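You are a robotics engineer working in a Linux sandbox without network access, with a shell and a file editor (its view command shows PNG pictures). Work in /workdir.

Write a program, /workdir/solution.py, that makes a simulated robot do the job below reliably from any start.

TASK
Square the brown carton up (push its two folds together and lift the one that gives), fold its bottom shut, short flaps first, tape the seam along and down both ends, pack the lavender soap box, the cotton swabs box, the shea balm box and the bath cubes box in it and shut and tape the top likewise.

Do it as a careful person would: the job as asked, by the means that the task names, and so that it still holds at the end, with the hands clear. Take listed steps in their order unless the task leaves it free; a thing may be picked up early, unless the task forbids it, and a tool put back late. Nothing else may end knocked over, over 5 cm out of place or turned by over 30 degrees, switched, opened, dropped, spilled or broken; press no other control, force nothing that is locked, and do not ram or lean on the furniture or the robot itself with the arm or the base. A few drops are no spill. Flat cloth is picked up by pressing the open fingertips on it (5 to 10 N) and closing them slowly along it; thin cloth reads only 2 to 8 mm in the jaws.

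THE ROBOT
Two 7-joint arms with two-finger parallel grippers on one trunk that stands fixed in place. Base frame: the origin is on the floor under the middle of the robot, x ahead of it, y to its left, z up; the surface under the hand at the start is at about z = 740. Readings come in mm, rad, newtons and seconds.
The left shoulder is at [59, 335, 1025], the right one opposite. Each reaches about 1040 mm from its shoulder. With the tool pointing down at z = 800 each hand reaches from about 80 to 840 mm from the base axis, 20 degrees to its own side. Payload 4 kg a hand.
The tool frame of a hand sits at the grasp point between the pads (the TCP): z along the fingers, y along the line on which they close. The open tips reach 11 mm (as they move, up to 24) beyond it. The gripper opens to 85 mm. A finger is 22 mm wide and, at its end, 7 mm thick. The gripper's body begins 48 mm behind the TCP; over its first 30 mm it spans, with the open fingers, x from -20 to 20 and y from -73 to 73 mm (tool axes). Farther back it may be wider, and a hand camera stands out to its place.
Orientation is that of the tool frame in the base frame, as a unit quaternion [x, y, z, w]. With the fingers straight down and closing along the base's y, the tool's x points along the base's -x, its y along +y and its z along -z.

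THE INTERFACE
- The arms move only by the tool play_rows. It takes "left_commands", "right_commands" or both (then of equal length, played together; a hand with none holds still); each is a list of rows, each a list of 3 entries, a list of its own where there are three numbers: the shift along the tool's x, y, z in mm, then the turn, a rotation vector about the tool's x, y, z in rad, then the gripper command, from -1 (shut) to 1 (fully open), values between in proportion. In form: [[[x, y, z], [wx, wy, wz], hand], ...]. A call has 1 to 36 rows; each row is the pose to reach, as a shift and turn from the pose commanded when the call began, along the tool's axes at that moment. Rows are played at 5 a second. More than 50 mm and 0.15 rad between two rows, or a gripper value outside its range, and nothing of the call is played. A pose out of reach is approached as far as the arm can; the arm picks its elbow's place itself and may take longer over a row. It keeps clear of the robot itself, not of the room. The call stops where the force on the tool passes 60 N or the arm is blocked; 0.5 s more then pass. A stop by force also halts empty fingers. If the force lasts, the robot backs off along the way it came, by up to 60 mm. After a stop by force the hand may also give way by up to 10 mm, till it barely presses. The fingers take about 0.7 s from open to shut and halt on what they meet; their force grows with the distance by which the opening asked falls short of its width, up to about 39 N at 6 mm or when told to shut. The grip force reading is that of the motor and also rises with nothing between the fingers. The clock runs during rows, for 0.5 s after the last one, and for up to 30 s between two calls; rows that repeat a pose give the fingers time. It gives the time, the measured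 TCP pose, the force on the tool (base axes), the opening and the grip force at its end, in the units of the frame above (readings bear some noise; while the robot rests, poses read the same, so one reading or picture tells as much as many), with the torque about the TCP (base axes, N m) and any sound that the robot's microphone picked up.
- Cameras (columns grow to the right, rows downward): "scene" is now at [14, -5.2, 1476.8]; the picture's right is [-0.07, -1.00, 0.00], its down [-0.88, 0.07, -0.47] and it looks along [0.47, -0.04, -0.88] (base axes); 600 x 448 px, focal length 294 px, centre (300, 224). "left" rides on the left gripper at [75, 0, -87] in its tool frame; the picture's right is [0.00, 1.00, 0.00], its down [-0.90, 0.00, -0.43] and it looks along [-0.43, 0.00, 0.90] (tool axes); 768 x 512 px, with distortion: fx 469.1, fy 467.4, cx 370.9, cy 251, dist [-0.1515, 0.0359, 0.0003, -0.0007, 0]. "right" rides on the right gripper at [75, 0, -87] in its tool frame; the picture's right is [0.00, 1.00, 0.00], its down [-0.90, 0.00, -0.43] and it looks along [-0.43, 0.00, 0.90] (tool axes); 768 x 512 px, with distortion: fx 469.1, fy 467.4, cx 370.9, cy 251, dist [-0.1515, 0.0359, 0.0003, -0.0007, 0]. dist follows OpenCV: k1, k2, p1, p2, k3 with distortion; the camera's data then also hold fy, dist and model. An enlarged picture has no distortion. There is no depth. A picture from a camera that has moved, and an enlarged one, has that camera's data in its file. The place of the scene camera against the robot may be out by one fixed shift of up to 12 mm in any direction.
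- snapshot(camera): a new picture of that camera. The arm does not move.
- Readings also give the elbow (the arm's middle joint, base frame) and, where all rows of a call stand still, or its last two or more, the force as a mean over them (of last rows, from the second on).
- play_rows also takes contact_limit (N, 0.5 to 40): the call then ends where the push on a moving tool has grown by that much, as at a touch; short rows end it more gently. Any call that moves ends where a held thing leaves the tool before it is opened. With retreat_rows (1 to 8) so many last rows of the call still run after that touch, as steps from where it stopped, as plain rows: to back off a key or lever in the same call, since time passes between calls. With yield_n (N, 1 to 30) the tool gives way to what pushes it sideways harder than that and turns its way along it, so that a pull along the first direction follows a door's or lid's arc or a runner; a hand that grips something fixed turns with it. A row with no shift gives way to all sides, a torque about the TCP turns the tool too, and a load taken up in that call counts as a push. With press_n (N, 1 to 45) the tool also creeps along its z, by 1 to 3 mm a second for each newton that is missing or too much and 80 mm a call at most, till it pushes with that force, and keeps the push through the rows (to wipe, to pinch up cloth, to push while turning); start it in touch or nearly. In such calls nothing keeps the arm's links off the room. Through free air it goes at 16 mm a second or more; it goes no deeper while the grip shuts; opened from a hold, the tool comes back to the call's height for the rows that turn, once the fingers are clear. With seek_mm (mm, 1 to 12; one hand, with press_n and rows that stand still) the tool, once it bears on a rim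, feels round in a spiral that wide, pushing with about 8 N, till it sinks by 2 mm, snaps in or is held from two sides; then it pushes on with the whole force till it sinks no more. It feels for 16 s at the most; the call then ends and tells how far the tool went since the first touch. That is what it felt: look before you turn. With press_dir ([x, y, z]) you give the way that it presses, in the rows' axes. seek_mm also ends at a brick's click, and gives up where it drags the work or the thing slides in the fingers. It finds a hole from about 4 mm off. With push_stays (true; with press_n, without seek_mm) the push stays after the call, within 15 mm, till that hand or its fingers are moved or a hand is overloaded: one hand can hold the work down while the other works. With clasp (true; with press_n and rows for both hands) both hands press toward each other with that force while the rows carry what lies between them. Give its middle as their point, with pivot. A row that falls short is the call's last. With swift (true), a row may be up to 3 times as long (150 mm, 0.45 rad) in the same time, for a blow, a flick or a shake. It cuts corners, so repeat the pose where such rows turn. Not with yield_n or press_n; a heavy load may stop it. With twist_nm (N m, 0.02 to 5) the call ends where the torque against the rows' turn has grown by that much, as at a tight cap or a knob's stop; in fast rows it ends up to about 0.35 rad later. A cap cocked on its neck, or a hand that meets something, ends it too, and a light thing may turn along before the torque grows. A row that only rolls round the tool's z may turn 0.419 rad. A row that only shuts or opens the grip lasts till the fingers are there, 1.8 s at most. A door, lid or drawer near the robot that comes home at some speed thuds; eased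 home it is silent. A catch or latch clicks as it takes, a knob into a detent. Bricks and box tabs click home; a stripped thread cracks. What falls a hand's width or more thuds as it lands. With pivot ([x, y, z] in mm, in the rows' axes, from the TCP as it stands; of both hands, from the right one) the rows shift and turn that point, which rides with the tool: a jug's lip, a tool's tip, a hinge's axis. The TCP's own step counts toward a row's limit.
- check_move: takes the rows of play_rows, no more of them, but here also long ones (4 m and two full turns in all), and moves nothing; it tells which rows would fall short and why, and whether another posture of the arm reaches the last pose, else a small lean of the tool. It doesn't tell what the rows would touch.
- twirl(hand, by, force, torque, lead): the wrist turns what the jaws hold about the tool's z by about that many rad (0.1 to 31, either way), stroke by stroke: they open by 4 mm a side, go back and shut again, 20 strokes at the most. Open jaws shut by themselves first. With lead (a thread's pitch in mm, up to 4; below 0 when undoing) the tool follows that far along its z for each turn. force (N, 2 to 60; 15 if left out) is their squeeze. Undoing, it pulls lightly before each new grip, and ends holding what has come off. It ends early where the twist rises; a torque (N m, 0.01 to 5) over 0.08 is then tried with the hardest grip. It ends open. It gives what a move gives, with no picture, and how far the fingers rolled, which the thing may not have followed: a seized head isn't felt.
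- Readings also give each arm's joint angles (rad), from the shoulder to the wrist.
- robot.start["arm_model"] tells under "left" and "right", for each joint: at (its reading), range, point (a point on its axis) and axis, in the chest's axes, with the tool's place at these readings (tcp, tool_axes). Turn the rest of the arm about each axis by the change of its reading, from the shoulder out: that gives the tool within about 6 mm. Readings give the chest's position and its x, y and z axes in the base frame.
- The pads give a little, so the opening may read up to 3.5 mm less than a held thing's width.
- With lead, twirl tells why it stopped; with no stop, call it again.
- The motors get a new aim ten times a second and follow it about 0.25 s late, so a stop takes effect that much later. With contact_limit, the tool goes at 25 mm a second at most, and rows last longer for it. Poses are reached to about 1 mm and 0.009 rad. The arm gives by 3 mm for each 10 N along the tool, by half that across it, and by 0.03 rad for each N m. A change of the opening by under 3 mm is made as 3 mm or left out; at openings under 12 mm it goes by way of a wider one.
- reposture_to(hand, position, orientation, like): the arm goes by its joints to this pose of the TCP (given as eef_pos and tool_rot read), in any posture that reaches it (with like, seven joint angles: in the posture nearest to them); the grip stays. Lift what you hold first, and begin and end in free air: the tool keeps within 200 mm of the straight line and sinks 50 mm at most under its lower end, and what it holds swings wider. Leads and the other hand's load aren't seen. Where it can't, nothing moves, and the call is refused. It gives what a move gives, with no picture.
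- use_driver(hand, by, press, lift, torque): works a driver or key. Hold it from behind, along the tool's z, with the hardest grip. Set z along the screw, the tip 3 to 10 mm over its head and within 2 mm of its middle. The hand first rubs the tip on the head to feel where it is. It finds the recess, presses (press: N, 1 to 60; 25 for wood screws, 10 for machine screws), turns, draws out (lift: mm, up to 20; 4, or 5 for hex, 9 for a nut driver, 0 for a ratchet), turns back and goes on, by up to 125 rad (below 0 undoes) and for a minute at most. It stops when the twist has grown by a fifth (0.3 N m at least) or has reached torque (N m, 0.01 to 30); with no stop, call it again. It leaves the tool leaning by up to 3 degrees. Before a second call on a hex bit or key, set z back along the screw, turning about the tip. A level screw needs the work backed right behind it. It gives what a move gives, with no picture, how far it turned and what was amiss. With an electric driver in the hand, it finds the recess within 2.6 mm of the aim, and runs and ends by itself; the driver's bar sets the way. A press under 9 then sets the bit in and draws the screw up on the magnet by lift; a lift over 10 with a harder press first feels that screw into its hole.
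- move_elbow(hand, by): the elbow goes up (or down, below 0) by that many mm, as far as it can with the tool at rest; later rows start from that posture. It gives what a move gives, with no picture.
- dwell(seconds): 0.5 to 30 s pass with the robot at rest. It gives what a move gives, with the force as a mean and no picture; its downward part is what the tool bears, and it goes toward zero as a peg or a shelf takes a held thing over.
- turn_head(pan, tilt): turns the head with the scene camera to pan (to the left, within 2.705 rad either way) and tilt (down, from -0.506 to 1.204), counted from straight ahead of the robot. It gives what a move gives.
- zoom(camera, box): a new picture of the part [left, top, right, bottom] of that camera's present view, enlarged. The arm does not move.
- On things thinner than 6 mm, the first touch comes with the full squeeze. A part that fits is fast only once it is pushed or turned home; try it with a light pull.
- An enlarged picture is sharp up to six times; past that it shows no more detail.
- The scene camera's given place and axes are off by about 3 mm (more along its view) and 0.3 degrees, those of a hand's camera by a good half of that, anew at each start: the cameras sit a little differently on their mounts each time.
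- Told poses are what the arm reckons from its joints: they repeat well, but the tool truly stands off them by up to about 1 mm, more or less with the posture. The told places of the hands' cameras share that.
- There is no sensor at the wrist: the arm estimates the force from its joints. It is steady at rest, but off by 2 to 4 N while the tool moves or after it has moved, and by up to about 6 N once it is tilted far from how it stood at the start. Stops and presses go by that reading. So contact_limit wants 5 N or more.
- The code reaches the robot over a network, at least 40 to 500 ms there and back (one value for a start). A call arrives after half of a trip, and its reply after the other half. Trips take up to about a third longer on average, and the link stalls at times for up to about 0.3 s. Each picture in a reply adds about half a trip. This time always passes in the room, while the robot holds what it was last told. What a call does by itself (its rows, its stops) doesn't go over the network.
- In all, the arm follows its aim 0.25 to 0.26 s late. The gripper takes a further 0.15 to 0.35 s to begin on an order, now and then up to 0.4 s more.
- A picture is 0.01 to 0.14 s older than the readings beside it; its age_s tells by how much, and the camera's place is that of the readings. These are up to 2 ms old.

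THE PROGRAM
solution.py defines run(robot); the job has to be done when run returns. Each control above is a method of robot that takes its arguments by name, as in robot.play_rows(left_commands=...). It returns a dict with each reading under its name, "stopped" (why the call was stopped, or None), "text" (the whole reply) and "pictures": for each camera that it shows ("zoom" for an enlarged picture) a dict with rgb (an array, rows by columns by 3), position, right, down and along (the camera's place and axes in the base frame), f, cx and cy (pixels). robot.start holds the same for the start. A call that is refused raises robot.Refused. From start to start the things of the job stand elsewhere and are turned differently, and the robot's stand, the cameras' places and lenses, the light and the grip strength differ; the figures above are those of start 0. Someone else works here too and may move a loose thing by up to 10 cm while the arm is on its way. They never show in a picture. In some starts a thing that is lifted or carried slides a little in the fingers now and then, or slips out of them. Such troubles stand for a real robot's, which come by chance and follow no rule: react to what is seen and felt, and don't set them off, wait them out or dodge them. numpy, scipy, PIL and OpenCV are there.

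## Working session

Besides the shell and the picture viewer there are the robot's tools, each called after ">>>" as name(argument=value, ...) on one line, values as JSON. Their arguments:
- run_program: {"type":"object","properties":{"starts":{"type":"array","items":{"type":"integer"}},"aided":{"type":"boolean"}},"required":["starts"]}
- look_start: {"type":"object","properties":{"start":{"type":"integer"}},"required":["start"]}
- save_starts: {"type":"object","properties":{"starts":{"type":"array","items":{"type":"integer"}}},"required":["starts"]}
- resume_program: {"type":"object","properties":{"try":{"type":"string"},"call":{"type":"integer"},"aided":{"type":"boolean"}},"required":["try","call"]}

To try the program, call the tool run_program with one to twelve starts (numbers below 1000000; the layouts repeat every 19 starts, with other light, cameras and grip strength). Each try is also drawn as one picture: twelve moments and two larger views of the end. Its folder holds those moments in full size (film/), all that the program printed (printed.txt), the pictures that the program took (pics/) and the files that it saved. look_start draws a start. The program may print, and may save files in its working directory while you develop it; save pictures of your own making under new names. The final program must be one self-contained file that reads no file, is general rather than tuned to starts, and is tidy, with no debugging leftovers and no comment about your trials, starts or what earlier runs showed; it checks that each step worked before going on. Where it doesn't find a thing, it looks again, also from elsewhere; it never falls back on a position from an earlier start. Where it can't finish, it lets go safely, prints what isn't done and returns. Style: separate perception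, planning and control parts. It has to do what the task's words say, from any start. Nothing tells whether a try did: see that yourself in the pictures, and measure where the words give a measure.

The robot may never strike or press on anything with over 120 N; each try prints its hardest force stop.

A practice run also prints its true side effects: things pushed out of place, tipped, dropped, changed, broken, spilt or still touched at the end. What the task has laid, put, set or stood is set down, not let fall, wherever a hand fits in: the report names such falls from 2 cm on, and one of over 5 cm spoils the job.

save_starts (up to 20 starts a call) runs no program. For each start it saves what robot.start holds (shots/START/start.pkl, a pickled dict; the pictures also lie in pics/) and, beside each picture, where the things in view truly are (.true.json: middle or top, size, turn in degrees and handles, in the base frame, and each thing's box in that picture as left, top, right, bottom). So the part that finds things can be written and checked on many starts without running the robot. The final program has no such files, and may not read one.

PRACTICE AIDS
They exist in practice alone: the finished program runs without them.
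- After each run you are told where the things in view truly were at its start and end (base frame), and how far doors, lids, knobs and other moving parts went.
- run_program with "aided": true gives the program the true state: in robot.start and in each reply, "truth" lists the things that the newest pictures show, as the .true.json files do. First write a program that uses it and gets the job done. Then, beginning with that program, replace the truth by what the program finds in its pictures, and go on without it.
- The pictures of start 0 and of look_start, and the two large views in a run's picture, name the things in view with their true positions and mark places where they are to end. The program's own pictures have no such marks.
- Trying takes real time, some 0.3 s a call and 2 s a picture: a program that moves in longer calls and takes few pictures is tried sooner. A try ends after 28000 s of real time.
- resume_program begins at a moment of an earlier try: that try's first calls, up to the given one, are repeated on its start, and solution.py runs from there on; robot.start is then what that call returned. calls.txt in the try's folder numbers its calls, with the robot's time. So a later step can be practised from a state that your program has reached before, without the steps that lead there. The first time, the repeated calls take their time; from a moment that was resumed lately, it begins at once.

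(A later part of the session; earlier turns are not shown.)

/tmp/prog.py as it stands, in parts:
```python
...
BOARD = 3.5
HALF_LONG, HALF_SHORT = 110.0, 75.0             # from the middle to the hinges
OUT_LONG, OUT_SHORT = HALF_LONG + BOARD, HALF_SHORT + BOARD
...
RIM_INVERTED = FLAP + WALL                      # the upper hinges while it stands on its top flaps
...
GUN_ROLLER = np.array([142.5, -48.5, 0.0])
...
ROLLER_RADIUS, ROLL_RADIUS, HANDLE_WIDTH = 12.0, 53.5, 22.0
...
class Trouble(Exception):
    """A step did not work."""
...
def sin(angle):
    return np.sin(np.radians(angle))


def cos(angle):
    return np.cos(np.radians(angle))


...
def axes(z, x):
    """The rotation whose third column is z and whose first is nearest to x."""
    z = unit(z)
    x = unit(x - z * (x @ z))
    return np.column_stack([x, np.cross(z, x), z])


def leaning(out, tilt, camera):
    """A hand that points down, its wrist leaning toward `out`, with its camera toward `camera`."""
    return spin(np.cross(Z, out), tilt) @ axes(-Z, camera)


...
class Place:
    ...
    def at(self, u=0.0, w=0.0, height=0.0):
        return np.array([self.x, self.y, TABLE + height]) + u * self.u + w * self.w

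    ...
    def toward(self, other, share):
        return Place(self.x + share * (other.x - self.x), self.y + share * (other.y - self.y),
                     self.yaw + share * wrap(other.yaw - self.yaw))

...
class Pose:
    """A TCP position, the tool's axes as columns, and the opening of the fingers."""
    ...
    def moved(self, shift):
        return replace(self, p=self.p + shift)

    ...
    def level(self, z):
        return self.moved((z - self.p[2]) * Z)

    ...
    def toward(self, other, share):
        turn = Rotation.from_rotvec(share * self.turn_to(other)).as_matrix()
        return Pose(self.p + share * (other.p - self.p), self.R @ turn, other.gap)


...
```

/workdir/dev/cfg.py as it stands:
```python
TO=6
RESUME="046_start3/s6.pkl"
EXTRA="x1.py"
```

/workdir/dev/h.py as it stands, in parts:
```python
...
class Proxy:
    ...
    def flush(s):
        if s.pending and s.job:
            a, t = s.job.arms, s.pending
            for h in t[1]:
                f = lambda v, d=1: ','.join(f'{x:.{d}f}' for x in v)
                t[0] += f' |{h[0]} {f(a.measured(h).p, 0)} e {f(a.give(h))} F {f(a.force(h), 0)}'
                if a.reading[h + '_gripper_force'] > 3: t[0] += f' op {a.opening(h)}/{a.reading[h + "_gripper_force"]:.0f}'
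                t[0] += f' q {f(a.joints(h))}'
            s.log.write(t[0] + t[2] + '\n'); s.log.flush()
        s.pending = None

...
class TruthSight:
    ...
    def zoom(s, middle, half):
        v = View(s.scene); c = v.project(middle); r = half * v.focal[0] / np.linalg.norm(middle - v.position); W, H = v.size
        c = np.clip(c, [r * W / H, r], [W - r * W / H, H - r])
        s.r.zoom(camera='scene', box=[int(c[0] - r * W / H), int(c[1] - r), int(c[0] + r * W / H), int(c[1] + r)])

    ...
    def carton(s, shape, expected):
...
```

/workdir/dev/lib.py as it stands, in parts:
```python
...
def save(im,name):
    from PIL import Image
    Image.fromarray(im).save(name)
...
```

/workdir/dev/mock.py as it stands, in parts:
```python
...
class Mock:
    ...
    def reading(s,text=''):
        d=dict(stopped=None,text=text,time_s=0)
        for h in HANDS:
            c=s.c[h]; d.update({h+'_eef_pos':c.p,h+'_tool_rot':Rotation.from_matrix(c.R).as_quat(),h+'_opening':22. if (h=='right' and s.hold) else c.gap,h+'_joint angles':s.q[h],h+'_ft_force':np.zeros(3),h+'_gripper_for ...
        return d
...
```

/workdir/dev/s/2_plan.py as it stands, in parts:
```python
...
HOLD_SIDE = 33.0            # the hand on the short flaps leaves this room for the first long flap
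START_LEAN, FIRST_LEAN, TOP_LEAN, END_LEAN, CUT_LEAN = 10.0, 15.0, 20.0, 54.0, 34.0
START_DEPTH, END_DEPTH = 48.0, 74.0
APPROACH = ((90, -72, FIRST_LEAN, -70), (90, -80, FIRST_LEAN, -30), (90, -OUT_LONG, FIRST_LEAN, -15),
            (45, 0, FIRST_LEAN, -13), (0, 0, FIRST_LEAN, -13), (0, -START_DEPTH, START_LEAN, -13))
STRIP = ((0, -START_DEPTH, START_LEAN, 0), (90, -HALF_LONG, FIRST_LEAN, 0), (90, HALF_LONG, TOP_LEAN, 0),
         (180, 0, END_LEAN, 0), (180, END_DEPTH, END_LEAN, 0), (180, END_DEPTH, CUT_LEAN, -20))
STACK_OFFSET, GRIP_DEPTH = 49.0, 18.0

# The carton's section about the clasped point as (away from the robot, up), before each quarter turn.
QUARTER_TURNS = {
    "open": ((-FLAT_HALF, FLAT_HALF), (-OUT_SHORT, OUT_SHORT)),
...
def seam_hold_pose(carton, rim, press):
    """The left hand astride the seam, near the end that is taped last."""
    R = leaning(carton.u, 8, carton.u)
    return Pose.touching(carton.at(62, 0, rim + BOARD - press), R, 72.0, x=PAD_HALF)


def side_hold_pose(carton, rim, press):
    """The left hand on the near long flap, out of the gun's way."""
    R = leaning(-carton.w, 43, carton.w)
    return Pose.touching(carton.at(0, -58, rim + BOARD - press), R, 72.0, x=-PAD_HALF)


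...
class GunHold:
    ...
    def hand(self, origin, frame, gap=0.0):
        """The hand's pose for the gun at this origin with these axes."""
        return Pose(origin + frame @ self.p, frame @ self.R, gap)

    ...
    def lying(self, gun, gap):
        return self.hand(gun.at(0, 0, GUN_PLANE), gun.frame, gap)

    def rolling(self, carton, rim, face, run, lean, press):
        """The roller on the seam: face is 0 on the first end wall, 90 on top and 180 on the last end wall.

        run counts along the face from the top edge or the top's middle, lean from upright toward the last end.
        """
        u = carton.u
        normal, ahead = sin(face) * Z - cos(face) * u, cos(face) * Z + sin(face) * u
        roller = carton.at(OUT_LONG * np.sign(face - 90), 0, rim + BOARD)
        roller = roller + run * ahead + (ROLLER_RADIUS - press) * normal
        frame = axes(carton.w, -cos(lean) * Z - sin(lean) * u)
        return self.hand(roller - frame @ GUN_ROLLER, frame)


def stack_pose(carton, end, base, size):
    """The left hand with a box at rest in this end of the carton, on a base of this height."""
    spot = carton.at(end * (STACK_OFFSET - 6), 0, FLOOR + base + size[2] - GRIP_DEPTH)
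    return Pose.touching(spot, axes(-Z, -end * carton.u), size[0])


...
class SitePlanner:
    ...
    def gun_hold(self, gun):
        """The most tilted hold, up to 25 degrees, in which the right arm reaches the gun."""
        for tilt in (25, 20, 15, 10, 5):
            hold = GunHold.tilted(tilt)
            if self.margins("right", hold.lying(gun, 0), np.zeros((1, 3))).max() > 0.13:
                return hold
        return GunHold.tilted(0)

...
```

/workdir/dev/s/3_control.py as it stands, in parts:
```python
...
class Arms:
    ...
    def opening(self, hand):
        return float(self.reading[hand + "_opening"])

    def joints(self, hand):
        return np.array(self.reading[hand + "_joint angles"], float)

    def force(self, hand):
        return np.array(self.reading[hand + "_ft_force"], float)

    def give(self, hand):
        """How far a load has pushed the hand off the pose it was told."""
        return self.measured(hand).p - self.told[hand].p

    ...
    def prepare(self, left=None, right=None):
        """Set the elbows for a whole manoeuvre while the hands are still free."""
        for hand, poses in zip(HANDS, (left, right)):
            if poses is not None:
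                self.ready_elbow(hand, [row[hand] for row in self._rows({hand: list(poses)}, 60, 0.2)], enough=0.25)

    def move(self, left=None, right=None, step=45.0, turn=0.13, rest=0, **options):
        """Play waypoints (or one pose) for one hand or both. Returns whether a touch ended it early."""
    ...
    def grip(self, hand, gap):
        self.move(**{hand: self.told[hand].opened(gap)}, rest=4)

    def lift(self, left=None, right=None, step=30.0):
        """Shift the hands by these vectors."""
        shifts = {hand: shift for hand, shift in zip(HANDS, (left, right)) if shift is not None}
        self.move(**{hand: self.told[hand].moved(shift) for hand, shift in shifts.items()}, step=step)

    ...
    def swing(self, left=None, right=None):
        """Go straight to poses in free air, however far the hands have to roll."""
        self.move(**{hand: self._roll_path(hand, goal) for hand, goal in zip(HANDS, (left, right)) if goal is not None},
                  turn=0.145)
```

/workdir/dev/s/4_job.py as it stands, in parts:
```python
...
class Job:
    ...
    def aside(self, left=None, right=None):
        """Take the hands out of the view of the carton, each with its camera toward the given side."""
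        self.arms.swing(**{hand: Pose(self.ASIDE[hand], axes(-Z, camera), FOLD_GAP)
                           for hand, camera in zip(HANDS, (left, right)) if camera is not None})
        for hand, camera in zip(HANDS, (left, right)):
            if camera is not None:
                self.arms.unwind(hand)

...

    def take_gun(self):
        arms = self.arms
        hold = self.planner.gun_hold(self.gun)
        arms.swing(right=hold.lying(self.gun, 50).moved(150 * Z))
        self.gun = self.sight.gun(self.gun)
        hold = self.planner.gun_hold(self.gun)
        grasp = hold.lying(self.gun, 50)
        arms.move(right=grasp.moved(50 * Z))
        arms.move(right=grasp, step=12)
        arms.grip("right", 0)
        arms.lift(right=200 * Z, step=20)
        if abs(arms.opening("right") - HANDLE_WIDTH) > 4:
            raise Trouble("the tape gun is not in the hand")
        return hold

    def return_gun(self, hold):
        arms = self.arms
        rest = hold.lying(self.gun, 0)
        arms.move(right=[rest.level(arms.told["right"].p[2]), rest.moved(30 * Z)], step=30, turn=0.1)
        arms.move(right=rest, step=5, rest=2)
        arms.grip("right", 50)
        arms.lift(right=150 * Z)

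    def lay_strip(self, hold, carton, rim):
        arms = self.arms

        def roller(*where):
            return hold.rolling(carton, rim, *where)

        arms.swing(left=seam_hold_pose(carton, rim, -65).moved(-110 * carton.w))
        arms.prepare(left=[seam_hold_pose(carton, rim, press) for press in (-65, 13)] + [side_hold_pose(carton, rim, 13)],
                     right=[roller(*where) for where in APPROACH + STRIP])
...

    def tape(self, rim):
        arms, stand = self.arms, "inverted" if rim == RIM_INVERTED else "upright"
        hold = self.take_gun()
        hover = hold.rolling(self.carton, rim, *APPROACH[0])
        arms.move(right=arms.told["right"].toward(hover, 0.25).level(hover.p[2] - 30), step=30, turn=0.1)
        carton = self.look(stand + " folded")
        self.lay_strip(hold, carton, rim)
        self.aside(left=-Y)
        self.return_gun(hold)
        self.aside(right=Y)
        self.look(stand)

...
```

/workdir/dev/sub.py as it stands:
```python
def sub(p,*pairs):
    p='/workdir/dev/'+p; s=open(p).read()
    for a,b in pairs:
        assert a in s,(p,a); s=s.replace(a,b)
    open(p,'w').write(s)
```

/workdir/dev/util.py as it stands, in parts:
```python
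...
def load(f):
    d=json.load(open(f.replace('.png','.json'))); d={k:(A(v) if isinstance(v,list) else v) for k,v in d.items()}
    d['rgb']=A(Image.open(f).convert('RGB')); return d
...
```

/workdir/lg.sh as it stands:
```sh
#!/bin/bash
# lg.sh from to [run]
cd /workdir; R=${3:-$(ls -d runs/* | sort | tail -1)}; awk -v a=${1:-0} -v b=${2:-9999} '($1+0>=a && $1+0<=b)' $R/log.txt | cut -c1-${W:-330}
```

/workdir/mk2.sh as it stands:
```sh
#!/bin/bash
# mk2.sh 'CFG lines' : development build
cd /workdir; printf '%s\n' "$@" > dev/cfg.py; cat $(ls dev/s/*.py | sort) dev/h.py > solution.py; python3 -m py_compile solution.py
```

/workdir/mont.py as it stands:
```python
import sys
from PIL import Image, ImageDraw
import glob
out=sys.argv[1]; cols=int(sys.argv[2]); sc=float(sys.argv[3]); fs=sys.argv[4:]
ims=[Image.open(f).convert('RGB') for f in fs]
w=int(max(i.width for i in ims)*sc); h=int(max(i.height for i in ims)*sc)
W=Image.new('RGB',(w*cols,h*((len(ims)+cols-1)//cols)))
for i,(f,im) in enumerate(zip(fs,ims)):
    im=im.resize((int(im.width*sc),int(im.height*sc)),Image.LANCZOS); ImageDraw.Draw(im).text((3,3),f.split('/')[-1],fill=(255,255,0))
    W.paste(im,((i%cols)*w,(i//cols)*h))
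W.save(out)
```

View /tmp/v.png

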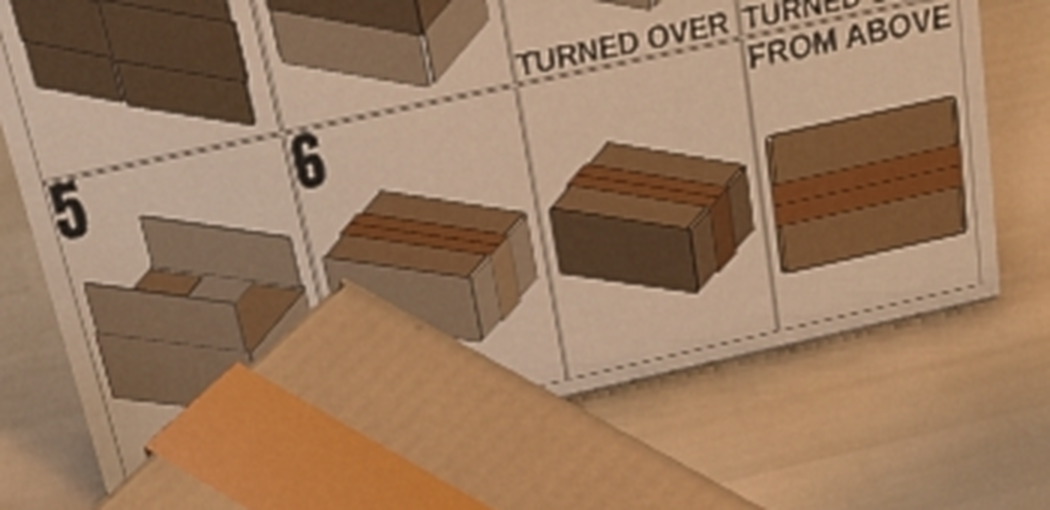

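```bash
cd /workdir
cat > /tmp/e.py <<'EOF'
exec(open('dev/sub.py').read())
sub('s/3_control.py',
('''    def give(self, hand):''','''    def torque(self, hand):
        return np.array(self.reading[hand + "_torque"], float)

    def give(self, hand):'''))
s=open('dev/s/2_plan.py').read()
a=s.index('START_LEAN, FIRST_LEAN'); b=s.index('STACK_OFFSET, GRIP_DEPTH')
s=s[:a]+'''START_LEAN, FIRST_LEAN, TOP_LEAN, END_LEAN, CUT_LEAN = 10.0, 15.0, 20.0, 54.0, 34.0
START_DEPTH, END_DEPTH, CUT_DEPTH = 60.0, 74.0, 56.0
WALL_ROLL = OUT_LONG + ROLLER_RADIUS            # the roller's middle as it touches an end wall

# Places of the roller's middle as (along the seam, above the top, lean of the gun).
APPROACH = ((-72, 82, FIRST_LEAN), (-80, 42, FIRST_LEAN), (-OUT_LONG, 27, FIRST_LEAN),
            (-WALL_ROLL - 6, 18, FIRST_LEAN), (-WALL_ROLL - 13, 0, FIRST_LEAN), (-WALL_ROLL - 13, -START_DEPTH, START_LEAN))
STRIP = ((-WALL_ROLL, -START_DEPTH, START_LEAN), (-HALF_LONG, 12, FIRST_LEAN), (HALF_LONG, 12, TOP_LEAN),
         (WALL_ROLL, 0, END_LEAN), (WALL_ROLL, -END_DEPTH, END_LEAN), (WALL_ROLL + 20, -CUT_DEPTH, CUT_LEAN))
'''+s[b:]
a=s.index('    def rolling(self'); b=s.index('def stack_pose')
s=s[:a]+'''    def rolling(self, carton, rim, along, above, lean):
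        """The roller's middle in the seam's plane, with the gun leaning from upright toward the last end."""
        frame = axes(carton.w, -cos(lean) * Z - sin(lean) * carton.u)
        return self.hand(carton.at(along, 0, rim + BOARD + above) - frame @ GUN_ROLLER, frame)

    def roller(self, pose):
        origin, frame = self.gun(pose)
        return origin + frame @ GUN_ROLLER


'''+s[b:]
open('dev/s/2_plan.py','w').write(s)

s=open('dev/s/4_job.py').read()
a=s.index('    def take_gun(self):'); b=s.index('    def return_gun')
s=s[:a]+'''    def take_gun(self):
        arms, gun = self.arms, self.gun
        for attempt in range(4):
            arms.swing(right=self.planner.gun_hold(gun).lying(gun, 50).moved(150 * Z))
            gun = self.sight.gun(gun)
            if attempt == 0:
                self.gun = gun
            hold = self.planner.gun_hold(gun)
            grasp = hold.lying(gun, 50)
            arms.move(right=grasp.moved(50 * Z))
            arms.move(right=grasp, step=12)
            arms.grip("right", 0)
            arms.lift(right=200 * Z, step=20)
            if abs(arms.opening("right") - HANDLE_WIDTH) < 4:
                return hold
            print("SLIP", arms.opening("right"))
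        raise Trouble("the tape gun does not stay in the hand")

'''+s[b:]
a=s.index('    def lay_strip(self'); b=s.index('    def tape(self')
s=s[:a]+'''    def press_roller(self, hold, pose_at, normal, force):
        """Press the roller on a wall; returns how far beyond the wall the hand has to aim for that force."""
        arms, press = self.arms, 5.0
        free = arms.torque("right")
        for _ in range(5):
            arms.move(right=pose_at(press), step=4, rest=3)
            lever = np.cross(hold.roller(arms.told["right"]) - arms.told["right"].p, normal) / 1000
            missing = force - (arms.torque("right") - free) @ lever / (lever @ lever)
            print("PRESS %.1f %.1f" % (press, force - missing))
            if abs(missing) < 1.2:
                return press
            press += float(np.clip(missing * (0.35 + 30 * lever @ lever), -4, 4))
        raise Trouble("the roller does not find the end wall")

    def lay_strip(self, hold, carton, rim):
        arms = self.arms

        def roller(*where):
            return hold.rolling(carton, rim, *where)

        arms.swing(left=seam_hold_pose(carton, rim, -65).moved(-110 * carton.w))
        arms.prepare(left=[seam_hold_pose(carton, rim, press) for press in (-65, 13)] + [side_hold_pose(carton, rim, 13)],
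                     right=[roller(*where) for where in APPROACH + STRIP])
        arms.move(right=roller(*APPROACH[0]), step=30, turn=0.1)
        arms.move(left=[seam_hold_pose(carton, rim, press) for press in (-65, -45)], step=30)
        arms.move(left=seam_hold_pose(carton, rim, 15), step=6, rest=2)
        arms.move(right=[roller(*where) for where in APPROACH], step=25, turn=0.1, rest=3)
        press = self.press_roller(hold, lambda press: roller(press - WALL_ROLL, -START_DEPTH, START_LEAN), -carton.u, 5)
        arms.move(right=[roller(press - WALL_ROLL, 0, START_LEAN), roller(press - WALL_ROLL + 3, 6, START_LEAN),
                         roller(-HALF_LONG, 7, FIRST_LEAN)], step=5)
        arms.move(right=roller(-78, 6, FIRST_LEAN), step=5, rest=2)
        arms.move(left=[seam_hold_pose(carton, rim, -10)], step=8)
        arms.move(left=seam_hold_pose(carton, rim, -40).moved(-30 * carton.w))
        arms.swing(left=side_hold_pose(carton, rim, -30))
        arms.move(left=side_hold_pose(carton, rim, 15), step=6, rest=2)
        arms.move(right=roller(HALF_LONG - 4, 6, TOP_LEAN), step=8)
        arms.move(right=[roller(OUT_LONG + 4, 6, TOP_LEAN), roller(WALL_ROLL + 4, 2, TOP_LEAN + 4)], step=4)
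        arms.move(right=roller(WALL_ROLL + 4, -6, END_LEAN), turn=0.08, rest=3)
        press = self.press_roller(hold, lambda press: roller(WALL_ROLL - press, -6, END_LEAN), carton.u, 6)
        arms.move(right=[roller(WALL_ROLL - press, -depth, END_LEAN) for depth in (END_DEPTH, END_DEPTH, CUT_DEPTH)], step=6)
        for lean in np.arange(46, CUT_LEAN - 1, -4):
            arms.sounds.clear()
            arms.move(right=roller(WALL_ROLL - press, -CUT_DEPTH, lean), step=6, rest=2)
            if any("snap" in sound for sound in arms.sounds):
                break
        arms.move(right=roller(WALL_ROLL + 22, 10 - CUT_DEPTH, 42), step=6)
        arms.move(right=roller(WALL_ROLL + 22, 45, 42), step=20)
        arms.move(left=side_hold_pose(carton, rim, -12), step=8)
        arms.lift(left=70 * Z - 30 * carton.w)

'''+s[b:]
open('dev/s/4_job.py','w').write(s)
sub('h.py',('''                t[0] += f' q {f(a.joints(h))}\'''','''                if h == 'right' and 15 < a.opening(h) < 30: t[0] += f' T {f(a.torque(h), 2)}'
                t[0] += f' q {f(a.joints(h))}\''''))
EOF
python3 /tmp/e.py
cat > dev/x1.py <<'EOF'
c=job.carton
job.sight.zoom(c.at(OUT_LONG,0,150),80)
arms.swing(left=Pose(c.at(-OUT_LONG-60,-40,260),leaning(-c.u,25,-c.u),85)); robot.snapshot(camera='left'); job.aside(left=-Y)
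EOF
./mk2.sh TO=7 'RESUME="046_start3/s6.pkl"' 'EXTRA="x1.py"'
```

```text
(no output)
```

>>> resume_program(try="046_start3", call=75, aided=true)

```text
start 3: the program ran to its end; ended at 286 s after 34 calls; force stops 0; side effects: care carton front bottom is still touched; wp gun is still touched; picture: runs/050_start3/film.png
truly, at the start (base frame, mm): brown carton middle [440.0, -125.0, 742.0], turned -90.0 degrees; lavender soap box middle [481.0, 181.0, 761.0], turned 29.0 degrees; brown carton inside top [395.0, -125.0, 818.0], turned -90.0 degrees; cotton swabs box middle [495.0, 339.0, 764.0], turned 29.0 degrees; shea balm box middle [559.0, 226.0, 764.0], turned 29.0 degrees; bath cubes box middle [417.0, 295.0, 762.0], turned 29.0 degrees; grey goods tray middle [488.0, 260.0, 746.0], turned 29.0 degrees; brown carton left wall middle [440.0, -90.0, 748.0], turned to 2.0 degrees (shut 90.0, open 0.0); brown carton left bottom flap middle [355.0, -90.0, 748.0], turned to 0.0 degrees (shut 90.0, open 0.0); brown carton left top flap middle [525.0, -90.0, 748.0], turned to 0.0 degrees (shut 90.0, open 0.0); brown carton front bottom flap middle [351.0, -125.0, 742.0], turned to 0.0 degrees (shut 90.0, open 0.0); brown carton front top flap middle [529.0, -125.0, 742.0], turned to 0.0 degrees (shut 90.0, open 0.0); brown carton back wall middle [440.0, -275.0, 751.0], turned to 178.0 degrees (shut 90.0, open 0.0); brown carton back bottom flap middle [351.0, -275.0, 751.0], turned to 0.0 degrees (shut 90.0, open 0.0); brown carton back top flap middle [529.0, -275.0, 751.0], turned to 0.0 degrees (shut 90.0, open 0.0); carton leaflet middle [770.0, -180.0, 873.0], turned -90.0 degrees
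truly, at the end (base frame, mm): brown carton middle [408.0, -25.0, 866.0], turned -145.0 degrees; lavender soap box middle [481.0, 181.0, 761.0], turned 29.0 degrees; brown carton inside top [451.0, -88.0, 911.0], turned -145.0 degrees; cotton swabs box middle [495.0, 339.0, 764.0], turned 29.0 degrees; shea balm box middle [559.0, 226.0, 764.0], turned 29.0 degrees; bath cubes box middle [417.0, 295.0, 762.0], turned 29.0 degrees; brown carton front bottom flap middle [429.0, -56.0, 917.0], turned to 90.3 degrees (shut 90.0, open 0.0); red tape gun middle [300.0, -187.0, 1043.0], turned 37.0 degrees; brown carton left bottom flap middle [512.0, -46.0, 913.0], turned to 90.0 degrees (shut 90.0, open 0.0); brown carton right bottom flap middle [390.0, -129.0, 913.0], turned to 90.0 degrees (shut 90.0, open 0.0); brown carton back bottom flap middle [478.0, -127.0, 941.0], turned to 50.5 degrees (shut 90.0, open 0.0); brown carton right wall middle [359.0, -151.0, 866.0], turned to 90.1 degrees (shut 90.0, open 0.0); brown carton back wall middle [495.0, -151.0, 866.0], turned to 89.9 degrees (shut 90.0, open 0.0); brown carton front top flap middle [408.0, -25.0, 778.0], turned to 1.1 degrees (shut 90.0, open 0.0); brown carton right top flap middle [359.0, -151.0, 782.0], turned to -0.0 degrees (shut 90.0, open 0.0); brown carton back top flap middle [494.0, -150.0, 778.0], turned to 1.2 degrees (shut 90.0, open 0.0)
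truly, parts that move: brown carton left wall turns from 90 (shut) to 0 (open) degrees: 2 at the start, 2 to 2 on the way, 2 at the end; brown carton left bottom flap turns from 90 (shut) to 0 (open) degrees: 0 at the start, 0 to 90 on the way, 90 at the end; brown carton left top flap turns from 90 (shut) to 0 (open) degrees: 0 at the start, 0 to 0 on the way, 0 at the end; brown carton front bottom flap turns from 90 (shut) to 0 (open) degrees: 0 at the start, 0 to 90.3 on the way, 90.3 at the end; brown carton front top flap turns from 90 (shut) to 0 (open) degrees: 0 at the start, 0 to 2.2 on the way, 1.1 at the end; brown carton back wall turns from 90 (shut) to 0 (open) degrees: 178 at the start, 89.9 to 178 on the way, 89.9 at the end; brown carton back bottom flap turns from 90 (shut) to 0 (open) degrees: 0 at the start, 0 to 90 on the way, 50.5 at the end; brown carton back top flap turns from 90 (shut) to 0 (open) degrees: 0 at the start, 0 to 2.9 on the way, 1.2 at the end
inverted folded: off [-0.9 -1.2] -0.2 BBF=43 FBF=48 LBF=86 RBF=86 BTF=1 FTF=1 RTF=0 BW=90 RW=89
PRESS 5.0 3.0
PRESS 7.8 3.6
PRESS 9.9 4.0
PRESS 5.0 -0.4
PRESS 9.0 -0.3
PRESS 13.0 0.1
PRESS 17.0 -0.8
PRESS 21.0 -0.5
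FAILED Trouble the roller does not find the end wall ['run:1326', '<lambda>:838', 'tape:1127', 'lay_strip:1109', 'press_roller:1083']
```

```bash
cd /workdir && W=300 ./lg.sh 84 110 | sed 's/ q [-0-9.,]*//g; s/<tape:[0-9]*//; s/<lay_strip:[0-9]*//; s/the commanded pose.*//' | cut -c1-170; python3 -c "
from PIL import Image
import glob
fs=sorted(glob.glob('runs/050_start3/film/*'))[-5:]; print(fs)
o=Image.new('RGB',(1300,520))
for i,f in enumerate(fs[-3:]): o.paste(Image.open(f).crop((200,60,400,300)).resize((433,520),Image.LANCZOS),(433*i,0))
o.save('/tmp/v.png')"
```

```text
84 0s zoom look:857 BBF=43 FBF=48 LBF=86 RBF=86 BTF=1 FTF=1 RTF=0 BW=90 RW=89 F[414.0, -25.0, 866.0] y-145.0 t90
85 228s play lay_strip:1091 |l 350,-30,1005 e -0.9,-1.0,-0.2 F -0,0,2
86 230s move lay_strip:1092 by 27 |l 352,-30,1005 e 0.6,-0.1,0.2 F -2,0,0
87 234s play lay_strip:1094 |r 507,-60,1192 e 0.9,0.9,0.0 F -3,-0,-2 op 22.0/40 T -0.62,-0.30,-0.48
88 235s play lay_strip:1095 |l 414,-120,985 e -0.3,-0.5,-0.1 F -2,-1,0
89 239s play lay_strip:1096 |l 415,-120,934 e 0.3,-0.7,8.7 F -1,2,16 op 73.9/6
90 242s play lay_strip:1097 |r 573,-13,1050 e -0.6,-0.2,-0.2 F -2,-0,-3 op 22.0/41 T -0.38,-0.13,-0.38
91 244s play press_roller:1076 |r 560,-22,1052 e 1.6,0.7,0.9 F 0,3,-4 op 22.0/41 T -0.11,-0.64,-0.67
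92 246s play press_roller:1076 |r 559,-24,1051 e 2.2,0.3,0.7 F 0,4,-3 op 22.0/41 T -0.04,-0.71,-0.73
93 248s play press_roller:1076 |r 558,-25,1052 e 3.0,0.4,1.0 F 1,4,-4 op 22.0/41 T 0.04,-0.76,-0.69
94 252s play lay_strip:1099 |r 537,-39,1117 e 0.2,-0.3,0.1 F -2,1,-2 op 22.0/41 T -0.51,-0.04,-0.41
95 255s play lay_strip:1101 |r 511,-57,1117 e 0.4,0.2,0.9 F -3,1,1 op 22.0/41 T -0.26,-0.03,-0.45
96 257s play lay_strip:1102 |l 414,-120,947 e 0.0,0.0,0.0 F -1,1,3 ## stopped in row 4 (left hand): the held thing left the tool; 
97 258s play lay_strip:1102 |l 415,-120,950 e -0.2,-0.4,-0.5 F -3,2,2 |r 511,-57,1117 e 0.5,-0.3,0.9 F -4,0,6 op 22.0/40 T -0.50,-0.24,-0.55
98 259s play lay_strip:1103 |l 398,-94,979 e 0.2,1.0,-0.6 F 0,-1,-1
99 263s play lay_strip:1104 |l 422,-37,970 e -0.2,0.4,-1.2 F -2,1,-2
100 266s play lay_strip:1105 |l 423,-39,937 e 0.4,-1.8,10.4 F -3,4,23 op 73.5/7
101 272s play lay_strip:1106 |r 349,-173,1116 e 1.4,-0.1,2.1 F -2,-0,9 op 23.9/41 T 0.14,-0.64,-0.57
102 274s play lay_strip:1107 |r 319,-194,1110 e 1.8,0.4,3.4 F -2,1,11 op 23.9/40 T 0.51,-0.83,-0.61
103 277s play lay_strip:1108 |r 247,-244,1051 e -0.4,0.0,0.8 F -3,0,7 op 23.9/41 T 0.19,-0.81,-0.50
104 279s play press_roller:1076 |r 254,-239,1052 e -0.8,-0.4,1.0 F -5,-1,8 op 23.9/41 T 0.20,-0.87,-0.68
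105 281s play press_roller:1076 |r 258,-237,1052 e -0.6,-0.2,1.4 F -5,-0,7 op 23.9/40 T 0.19,-0.85,-0.71
106 282s play press_roller:1076 |r 260,-235,1052 e -1.0,-0.4,1.0 F -5,-0,8 op 23.9/41 T 0.14,-0.82,-0.61
107 284s play press_roller:1076 |r 264,-232,1052 e -0.9,-0.5,1.0 F -5,-0,8 op 23.9/41 T 0.20,-0.93,-0.66
108 286s play press_roller:1076 |r 268,-230,1052 e -0.4,0.1,1.1 F -5,-1,7 op 23.9/41 T 0.22,-0.87,-0.65
109 0s snap  BBF=50 FBF=90 LBF=90 RBF=90 BTF=1 FTF=1 RTF=0 BW=89 RW=90 F[408.0, -25.0, 866.0] y-145.0 t90
['runs/050_start3/film/07_266s.png', 'runs/050_start3/film/08_281s.png', 'runs/050_start3/film/09_286s.png', 'runs/050_start3/film/10_286s.png', 'runs/050_start3/film/11_286s.png']
```

View /tmp/v.png

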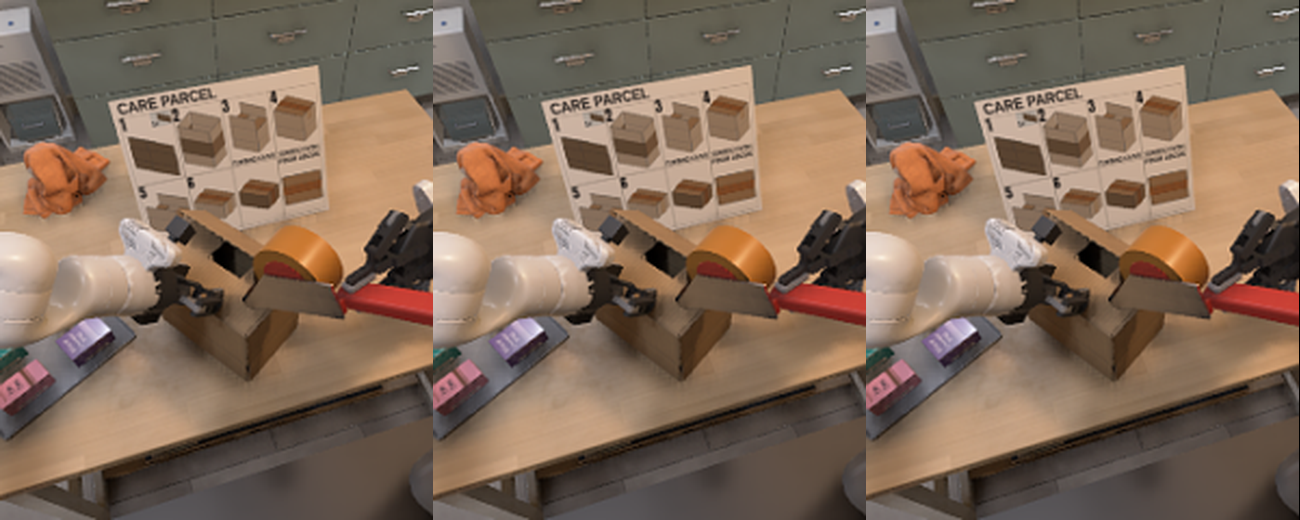

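```bash
cd /workdir && ls runs/050_start3/film | tr '\n' ' '; python3 -c "
from PIL import Image
import glob
fs=sorted(glob.glob('runs/050_start3/film/*'))[3:8]
fs=[fs[0],fs[1],fs[2],fs[4],'runs/047_start3/film/08_253s.png']
print(fs)
o=Image.new('RGB',(1400,460))
for i,f in enumerate(fs): o.paste(Image.open(f).crop((230,20,370,250)).resize((280,460),Image.LANCZOS),(280*i,0))
o.save('/tmp/v.png')"
```

```text
00_209s.png 01_223s.png 02_223s.png 03_235s.png 04_252s.png 05_252s.png 06_266s.png 07_266s.png 08_281s.png 09_286s.png 10_286s.png 11_286s.png ['runs/050_start3/film/03_235s.png', 'runs/050_start3/film/04_252s.png', 'runs/050_start3/film/05_252s.png', 'runs/050_start3/film/07_266s.png', 'runs/047_start3/film/08_253s.png']
```

View /tmp/v.png

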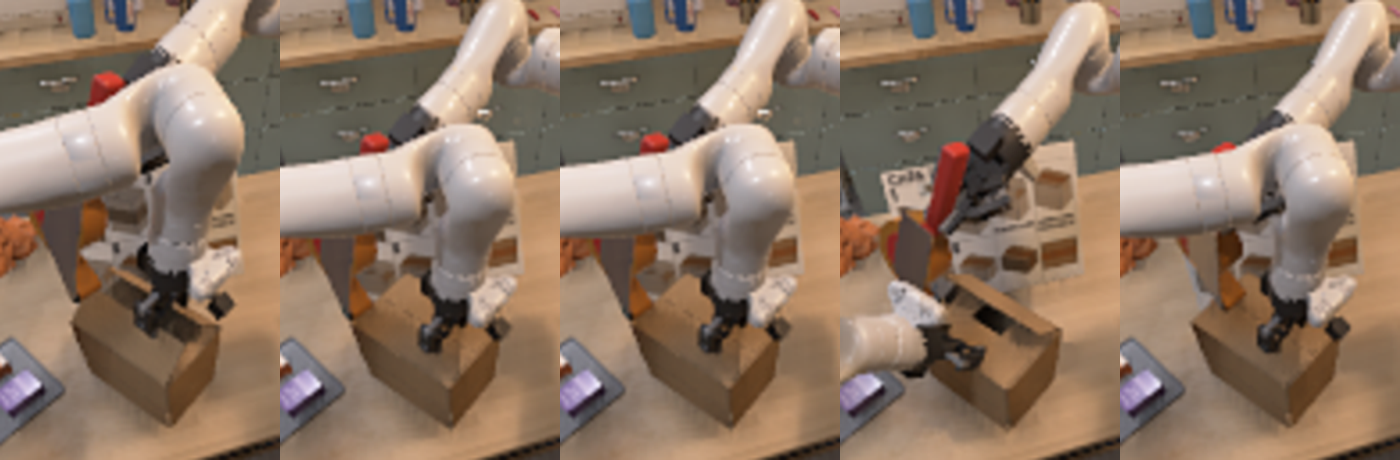

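```bash
cd /workdir
python3 -c "
import pickle
for f in ('050_start3/shot_077','050_start3/shot_084','050_start3/shot_109','047_start3/shot_084'):
    s=pickle.load(open('runs/%s.pkl'%f,'rb')); print(s['truth'].get('red tape gun'), s['reading']['right_eef_pos'])
s=pickle.load(open('runs/050_start3/shot_077.pkl','rb')); print(s['truth']['brown carton']); print(s['truth'].get('shea balm box')); print({k:v for k,v in s['picture'].items() if k!='rgb'})
"; cat dev/table_truth.py; cat dev/util.py
```

```text
{'name': 'red tape gun', 'centre': [460.0, -519.0, 769.0], 'size': [307.0, 125.0, 58.0], 'yaw': 0.0, 'tilt': 0, 'foot_top_z': [740.0, 798.0], 'handles': [[366.0, -537.0, 769.0]]} [418.7, -538.5, 923.2]
{'name': 'red tape gun', 'centre': [473.0, -399.0, 1128.0], 'size': [307.0, 125.0, 58.0], 'yaw': -3.0, 'tilt': 36, 'foot_top_z': [1007.0, 1249.0], 'handles': [[393.0, -412.0, 1177.0]]} [437.4, -417.0, 1162.0]
{'name': 'red tape gun', 'centre': [300.0, -187.0, 1043.0], 'size': [307.0, 125.0, 58.0], 'yaw': 37.0, 'tilt': 90, 'foot_top_z': [914.0, 1171.0], 'handles': [[228.0, -242.0, 1072.0]]} [267.5, -229.5, 1051.7]
{'name': 'red tape gun', 'centre': [481.0, -403.0, 1145.0], 'size': [307.0, 125.0, 58.0], 'yaw': -6.0, 'tilt': 23, 'foot_top_z': [1055.0, 1236.0], 'handles': [[391.0, -411.0, 1173.0]]} [437.1, -416.6, 1161.9]
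{'name': 'brown carton', 'centre': [414.0, -25.0, 866.0], 'size': [220.0, 101.0, 4.0], 'yaw': -145.0, 'tilt': 90, 'foot_top_z': [816.0, 917.0]}
{'name': 'shea balm box', 'centre': [559.0, 226.0, 764.0], 'size': [48.0, 48.0, 40.0], 'yaw': 29.0, 'tilt': 0, 'foot_top_z': [744.0, 784.0]}
{'position': array([ 449.4, -540.1, 1035.1]), 'right': array([-0.0533, -0.9986, -0.0032]), 'down': array([-0.9986,  0.0533,  0.0075]), 'along': array([-0.0074,  0.0037, -1.    ]), 'f': 469.1, 'cx': 370.9, 'cy': 251.0, 'fy': 467.4, 'dist': array([-0.1515,  0.0359,  0.0003, -0.0007,  0.    ]), 'model': 'radial', 'age_s': 0.027}


class TruthTable:
    def __init__(s,edge,leaf,polys):
        s.edge=edge; s.leaf=leaf
        m=np.ones((400,700),np.uint8)
        for P in polys: cv2.fillPoly(m,[np.int32(np.round(np.c_[(P[:,1]+900)/2,(P[:,0]-100)/2]))],0)
        s.d=ndimage.distance_transform_edt(m)*2-ndimage.distance_transform_edt(1-m)*2
    def clearance(s,P): return ndimage.map_coordinates(s.d,[(P[...,0]-100)/2,(P[...,1]+900)/2],order=1,mode='nearest')
    def inside(s,P): return P[...,0]-s.edge
    def leaflet_distance(s,P):
        c,u=s.leaf; w=np.cross(Z,u); e=unit(0.5*w+Z); n=np.cross(u,e); d=P-c
        return np.sqrt(np.maximum(0,np.abs(d@u)-210)**2+np.maximum(0,d@e-297)**2+(d@n)**2)
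def _rect(p,u0,u1,w0,w1): return np.array([p.at(a,b)[:2] for a,b in ((u0,w0),(u1,w0),(u1,w1),(u0,w1))])
def truth_table(L):
    c,u=L['leaf']; lp=Place(c[0],c[1],np.degrees(np.arctan2(u[1],u[0]))); g=Place(*L['gun']); t=Place(*L['tray'][0][:2],L['tray'][1])
    circ=np.array([g.at(38+54*np.cos(a),10.5+54*np.sin(a))[:2] for a in np.linspace(0,6.28,20)])
    return TruthTable(L['edge'],L['leaf'],[_rect(lp,-210,210,0,190),_rect(t,-100,100,-140,140),circ,_rect(g,-152,-15,-28,-5),_rect(g,60,155,-62,0),_rect(g,-45,-15,-5,25)])
exec(open('/workdir/dev/lib.py').read())
from PIL import Image
import glob,pickle,cv2
def load(f):
    d=json.load(open(f.replace('.png','.json'))); d={k:(A(v) if isinstance(v,list) else v) for k,v in d.items()}
    d['rgb']=A(Image.open(f).convert('RGB')); return d
def ray(pic,uv):
    uv=A(uv,float).reshape(-1,1,2)
    K=A([[pic['f'],0,pic['cx']],[0,pic.get('fy',pic['f']),pic['cy']],[0,0,1]])
    n=cv2.undistortPointsIter(uv,K,A(pic.get('dist',[0]*5),float),None,None,(3,30,1e-9))[:,0]
    return n[:,:1]*pic['right']+n[:,1:]*pic['down']+pic['along']
def truth0(s):
    T={}
    for c in ('left','right','scene'):
        T.update({t['name']:t for t in json.load(open(f'/workdir/shots/{s}/pics/000_{c}.true.json'))['things']})
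    if 'brown carton' not in T:
        l=A(T['brown carton left wall']['centre']); k=A(T['brown carton back wall']['centre']); u=unit((k-l)*[1,1,0])
        T['brown carton']=dict(centre=(l+35*u).round().tolist(),yaw=round(np.degrees(np.arctan2(u[1],u[0]))))
    return T
```

```bash
cd /workdir && cat > dev/x1.py <<'EOF'
hold=job.take_gun(); robot.snapshot(camera='right'); rim=RIM_INVERTED; carton=job.carton
hover = hold.rolling(carton, rim, *APPROACH[0])
arms.move(right=arms.told["right"].toward(hover, 0.25).level(hover.p[2] - 30), step=30, turn=0.1); robot.snapshot(camera='right')
arms.move(right=hover, step=30, turn=0.1); robot.snapshot(camera='right'); robot.snapshot(camera='scene')
for f in sorted(os.listdir('.')):
    if f.startswith('shot'):
        s=pickle.load(open(f,'rb')); t=s['truth'].get('red tape gun')
        if t:
            R=Rotation.from_quat(s['reading']['right_tool_rot']).as_matrix(); p=np.array(s['reading']['right_eef_pos'])
            print(f,R.T@(t['centre']-p),R.T@(t['handles'][0]-p))
EOF
./mk2.sh TO=6 'RESUME="046_start3/s6.pkl"' 'EXTRA="x1.py"'
```

```text
(no output)
```

>>> resume_program(try="046_start3", call=75, aided=true)

```text
start 3: the program ran to its end; ended at 231 s after 13 calls; force stops 0; side effects: wp gun is still touched; picture: runs/051_start3/film.png
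truly, at the start (base frame, mm): brown carton middle [440.0, -125.0, 742.0], turned -90.0 degrees; lavender soap box middle [481.0, 181.0, 761.0], turned 29.0 degrees; brown carton inside top [395.0, -125.0, 818.0], turned -90.0 degrees; cotton swabs box middle [495.0, 339.0, 764.0], turned 29.0 degrees; shea balm box middle [559.0, 226.0, 764.0], turned 29.0 degrees; bath cubes box middle [417.0, 295.0, 762.0], turned 29.0 degrees; grey goods tray middle [488.0, 260.0, 746.0], turned 29.0 degrees; brown carton left wall middle [440.0, -90.0, 748.0], turned to 2.0 degrees (shut 90.0, open 0.0); brown carton left bottom flap middle [355.0, -90.0, 748.0], turned to 0.0 degrees (shut 90.0, open 0.0); brown carton left top flap middle [525.0, -90.0, 748.0], turned to 0.0 degrees (shut 90.0, open 0.0); brown carton front bottom flap middle [351.0, -125.0, 742.0], turned to 0.0 degrees (shut 90.0, open 0.0); brown carton front top flap middle [529.0, -125.0, 742.0], turned to 0.0 degrees (shut 90.0, open 0.0); brown carton back wall middle [440.0, -275.0, 751.0], turned to 178.0 degrees (shut 90.0, open 0.0); brown carton back bottom flap middle [351.0, -275.0, 751.0], turned to 0.0 degrees (shut 90.0, open 0.0); brown carton back top flap middle [529.0, -275.0, 751.0], turned to 0.0 degrees (shut 90.0, open 0.0); carton leaflet middle [770.0, -180.0, 873.0], turned -90.0 degrees
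truly, at the end (base frame, mm): brown carton middle [414.0, -25.0, 866.0], turned -145.0 degrees; lavender soap box middle [481.0, 181.0, 761.0], turned 29.0 degrees; cotton swabs box middle [495.0, 339.0, 764.0], turned 29.0 degrees; shea balm box middle [559.0, 226.0, 764.0], turned 29.0 degrees; bath cubes box middle [417.0, 295.0, 762.0], turned 29.0 degrees; red tape gun middle [515.0, -26.0, 1153.0], turned 80.0 degrees; brown carton back bottom flap middle [487.0, -129.0, 945.0], turned to 43.9 degrees (shut 90.0, open 0.0); brown carton front bottom flap middle [430.0, -49.0, 943.0], turned to 48.2 degrees (shut 90.0, open 0.0); brown carton left bottom flap middle [518.0, -45.0, 915.0], turned to 86.9 degrees (shut 90.0, open 0.0); grey goods tray middle [488.0, 260.0, 746.0], turned 29.0 degrees; brown carton right bottom flap middle [398.0, -131.0, 916.0], turned to 86.6 degrees (shut 90.0, open 0.0); brown carton back wall middle [503.0, -151.0, 866.0], turned to 90.3 degrees (shut 90.0, open 0.0); brown carton front top flap middle [415.0, -26.0, 778.0], turned to 1.9 degrees (shut 90.0, open 0.0); brown carton right wall middle [367.0, -153.0, 866.0], turned to 89.7 degrees (shut 90.0, open 0.0); brown carton back top flap middle [502.0, -150.0, 778.0], turned to 1.1 degrees (shut 90.0, open 0.0); brown carton right top flap middle [367.0, -153.0, 782.0], turned to -0.0 degrees (shut 90.0, open 0.0)
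truly, parts that move: brown carton left wall turns from 90 (shut) to 0 (open) degrees: 2 at the start, 2 to 2 on the way, 2 at the end; brown carton left bottom flap turns from 90 (shut) to 0 (open) degrees: 0 at the start, 0 to 86.9 on the way, 86.9 at the end; brown carton left top flap turns from 90 (shut) to 0 (open) degrees: 0 at the start, 0 to 0 on the way, 0 at the end; brown carton front bottom flap turns from 90 (shut) to 0 (open) degrees: 0 at the start, 0 to 48.2 on the way, 48.2 at the end; brown carton front top flap turns from 90 (shut) to 0 (open) degrees: 0 at the start, 0 to 1.9 on the way, 1.9 at the end; brown carton back wall turns from 90 (shut) to 0 (open) degrees: 178 at the start, 90.3 to 178 on the way, 90.3 at the end; brown carton back bottom flap turns from 90 (shut) to 0 (open) degrees: 0 at the start, 0 to 43.9 on the way, 43.9 at the end; brown carton back top flap turns from 90 (shut) to 0 (open) degrees: 0 at the start, 0 to 1.1 on the way, 1.1 at the end
shot_077.pkl [-28.7 -22.3 156.7] [-112.9    1.1  117.6]
shot_083.pkl [ 29.6 -17.2  40.8] [-43.3   0.2 -18.6]
shot_085.pkl [ 29.6 -17.3  40.5] [-43.1   0.  -18.5]
shot_087.pkl [ 29.8 -17.3  40.3] [-42.3  -0.9 -18.6]
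shot_088.pkl [ 29.8 -17.3  40.3] [-42.1  -0.3 -19.4]
```

```bash
cd /workdir && python3 mont.py /tmp/v.png 2 0.85 $(ls runs/051_start3/pics/*right.png | tail -4)
```

```text
(no output)
```

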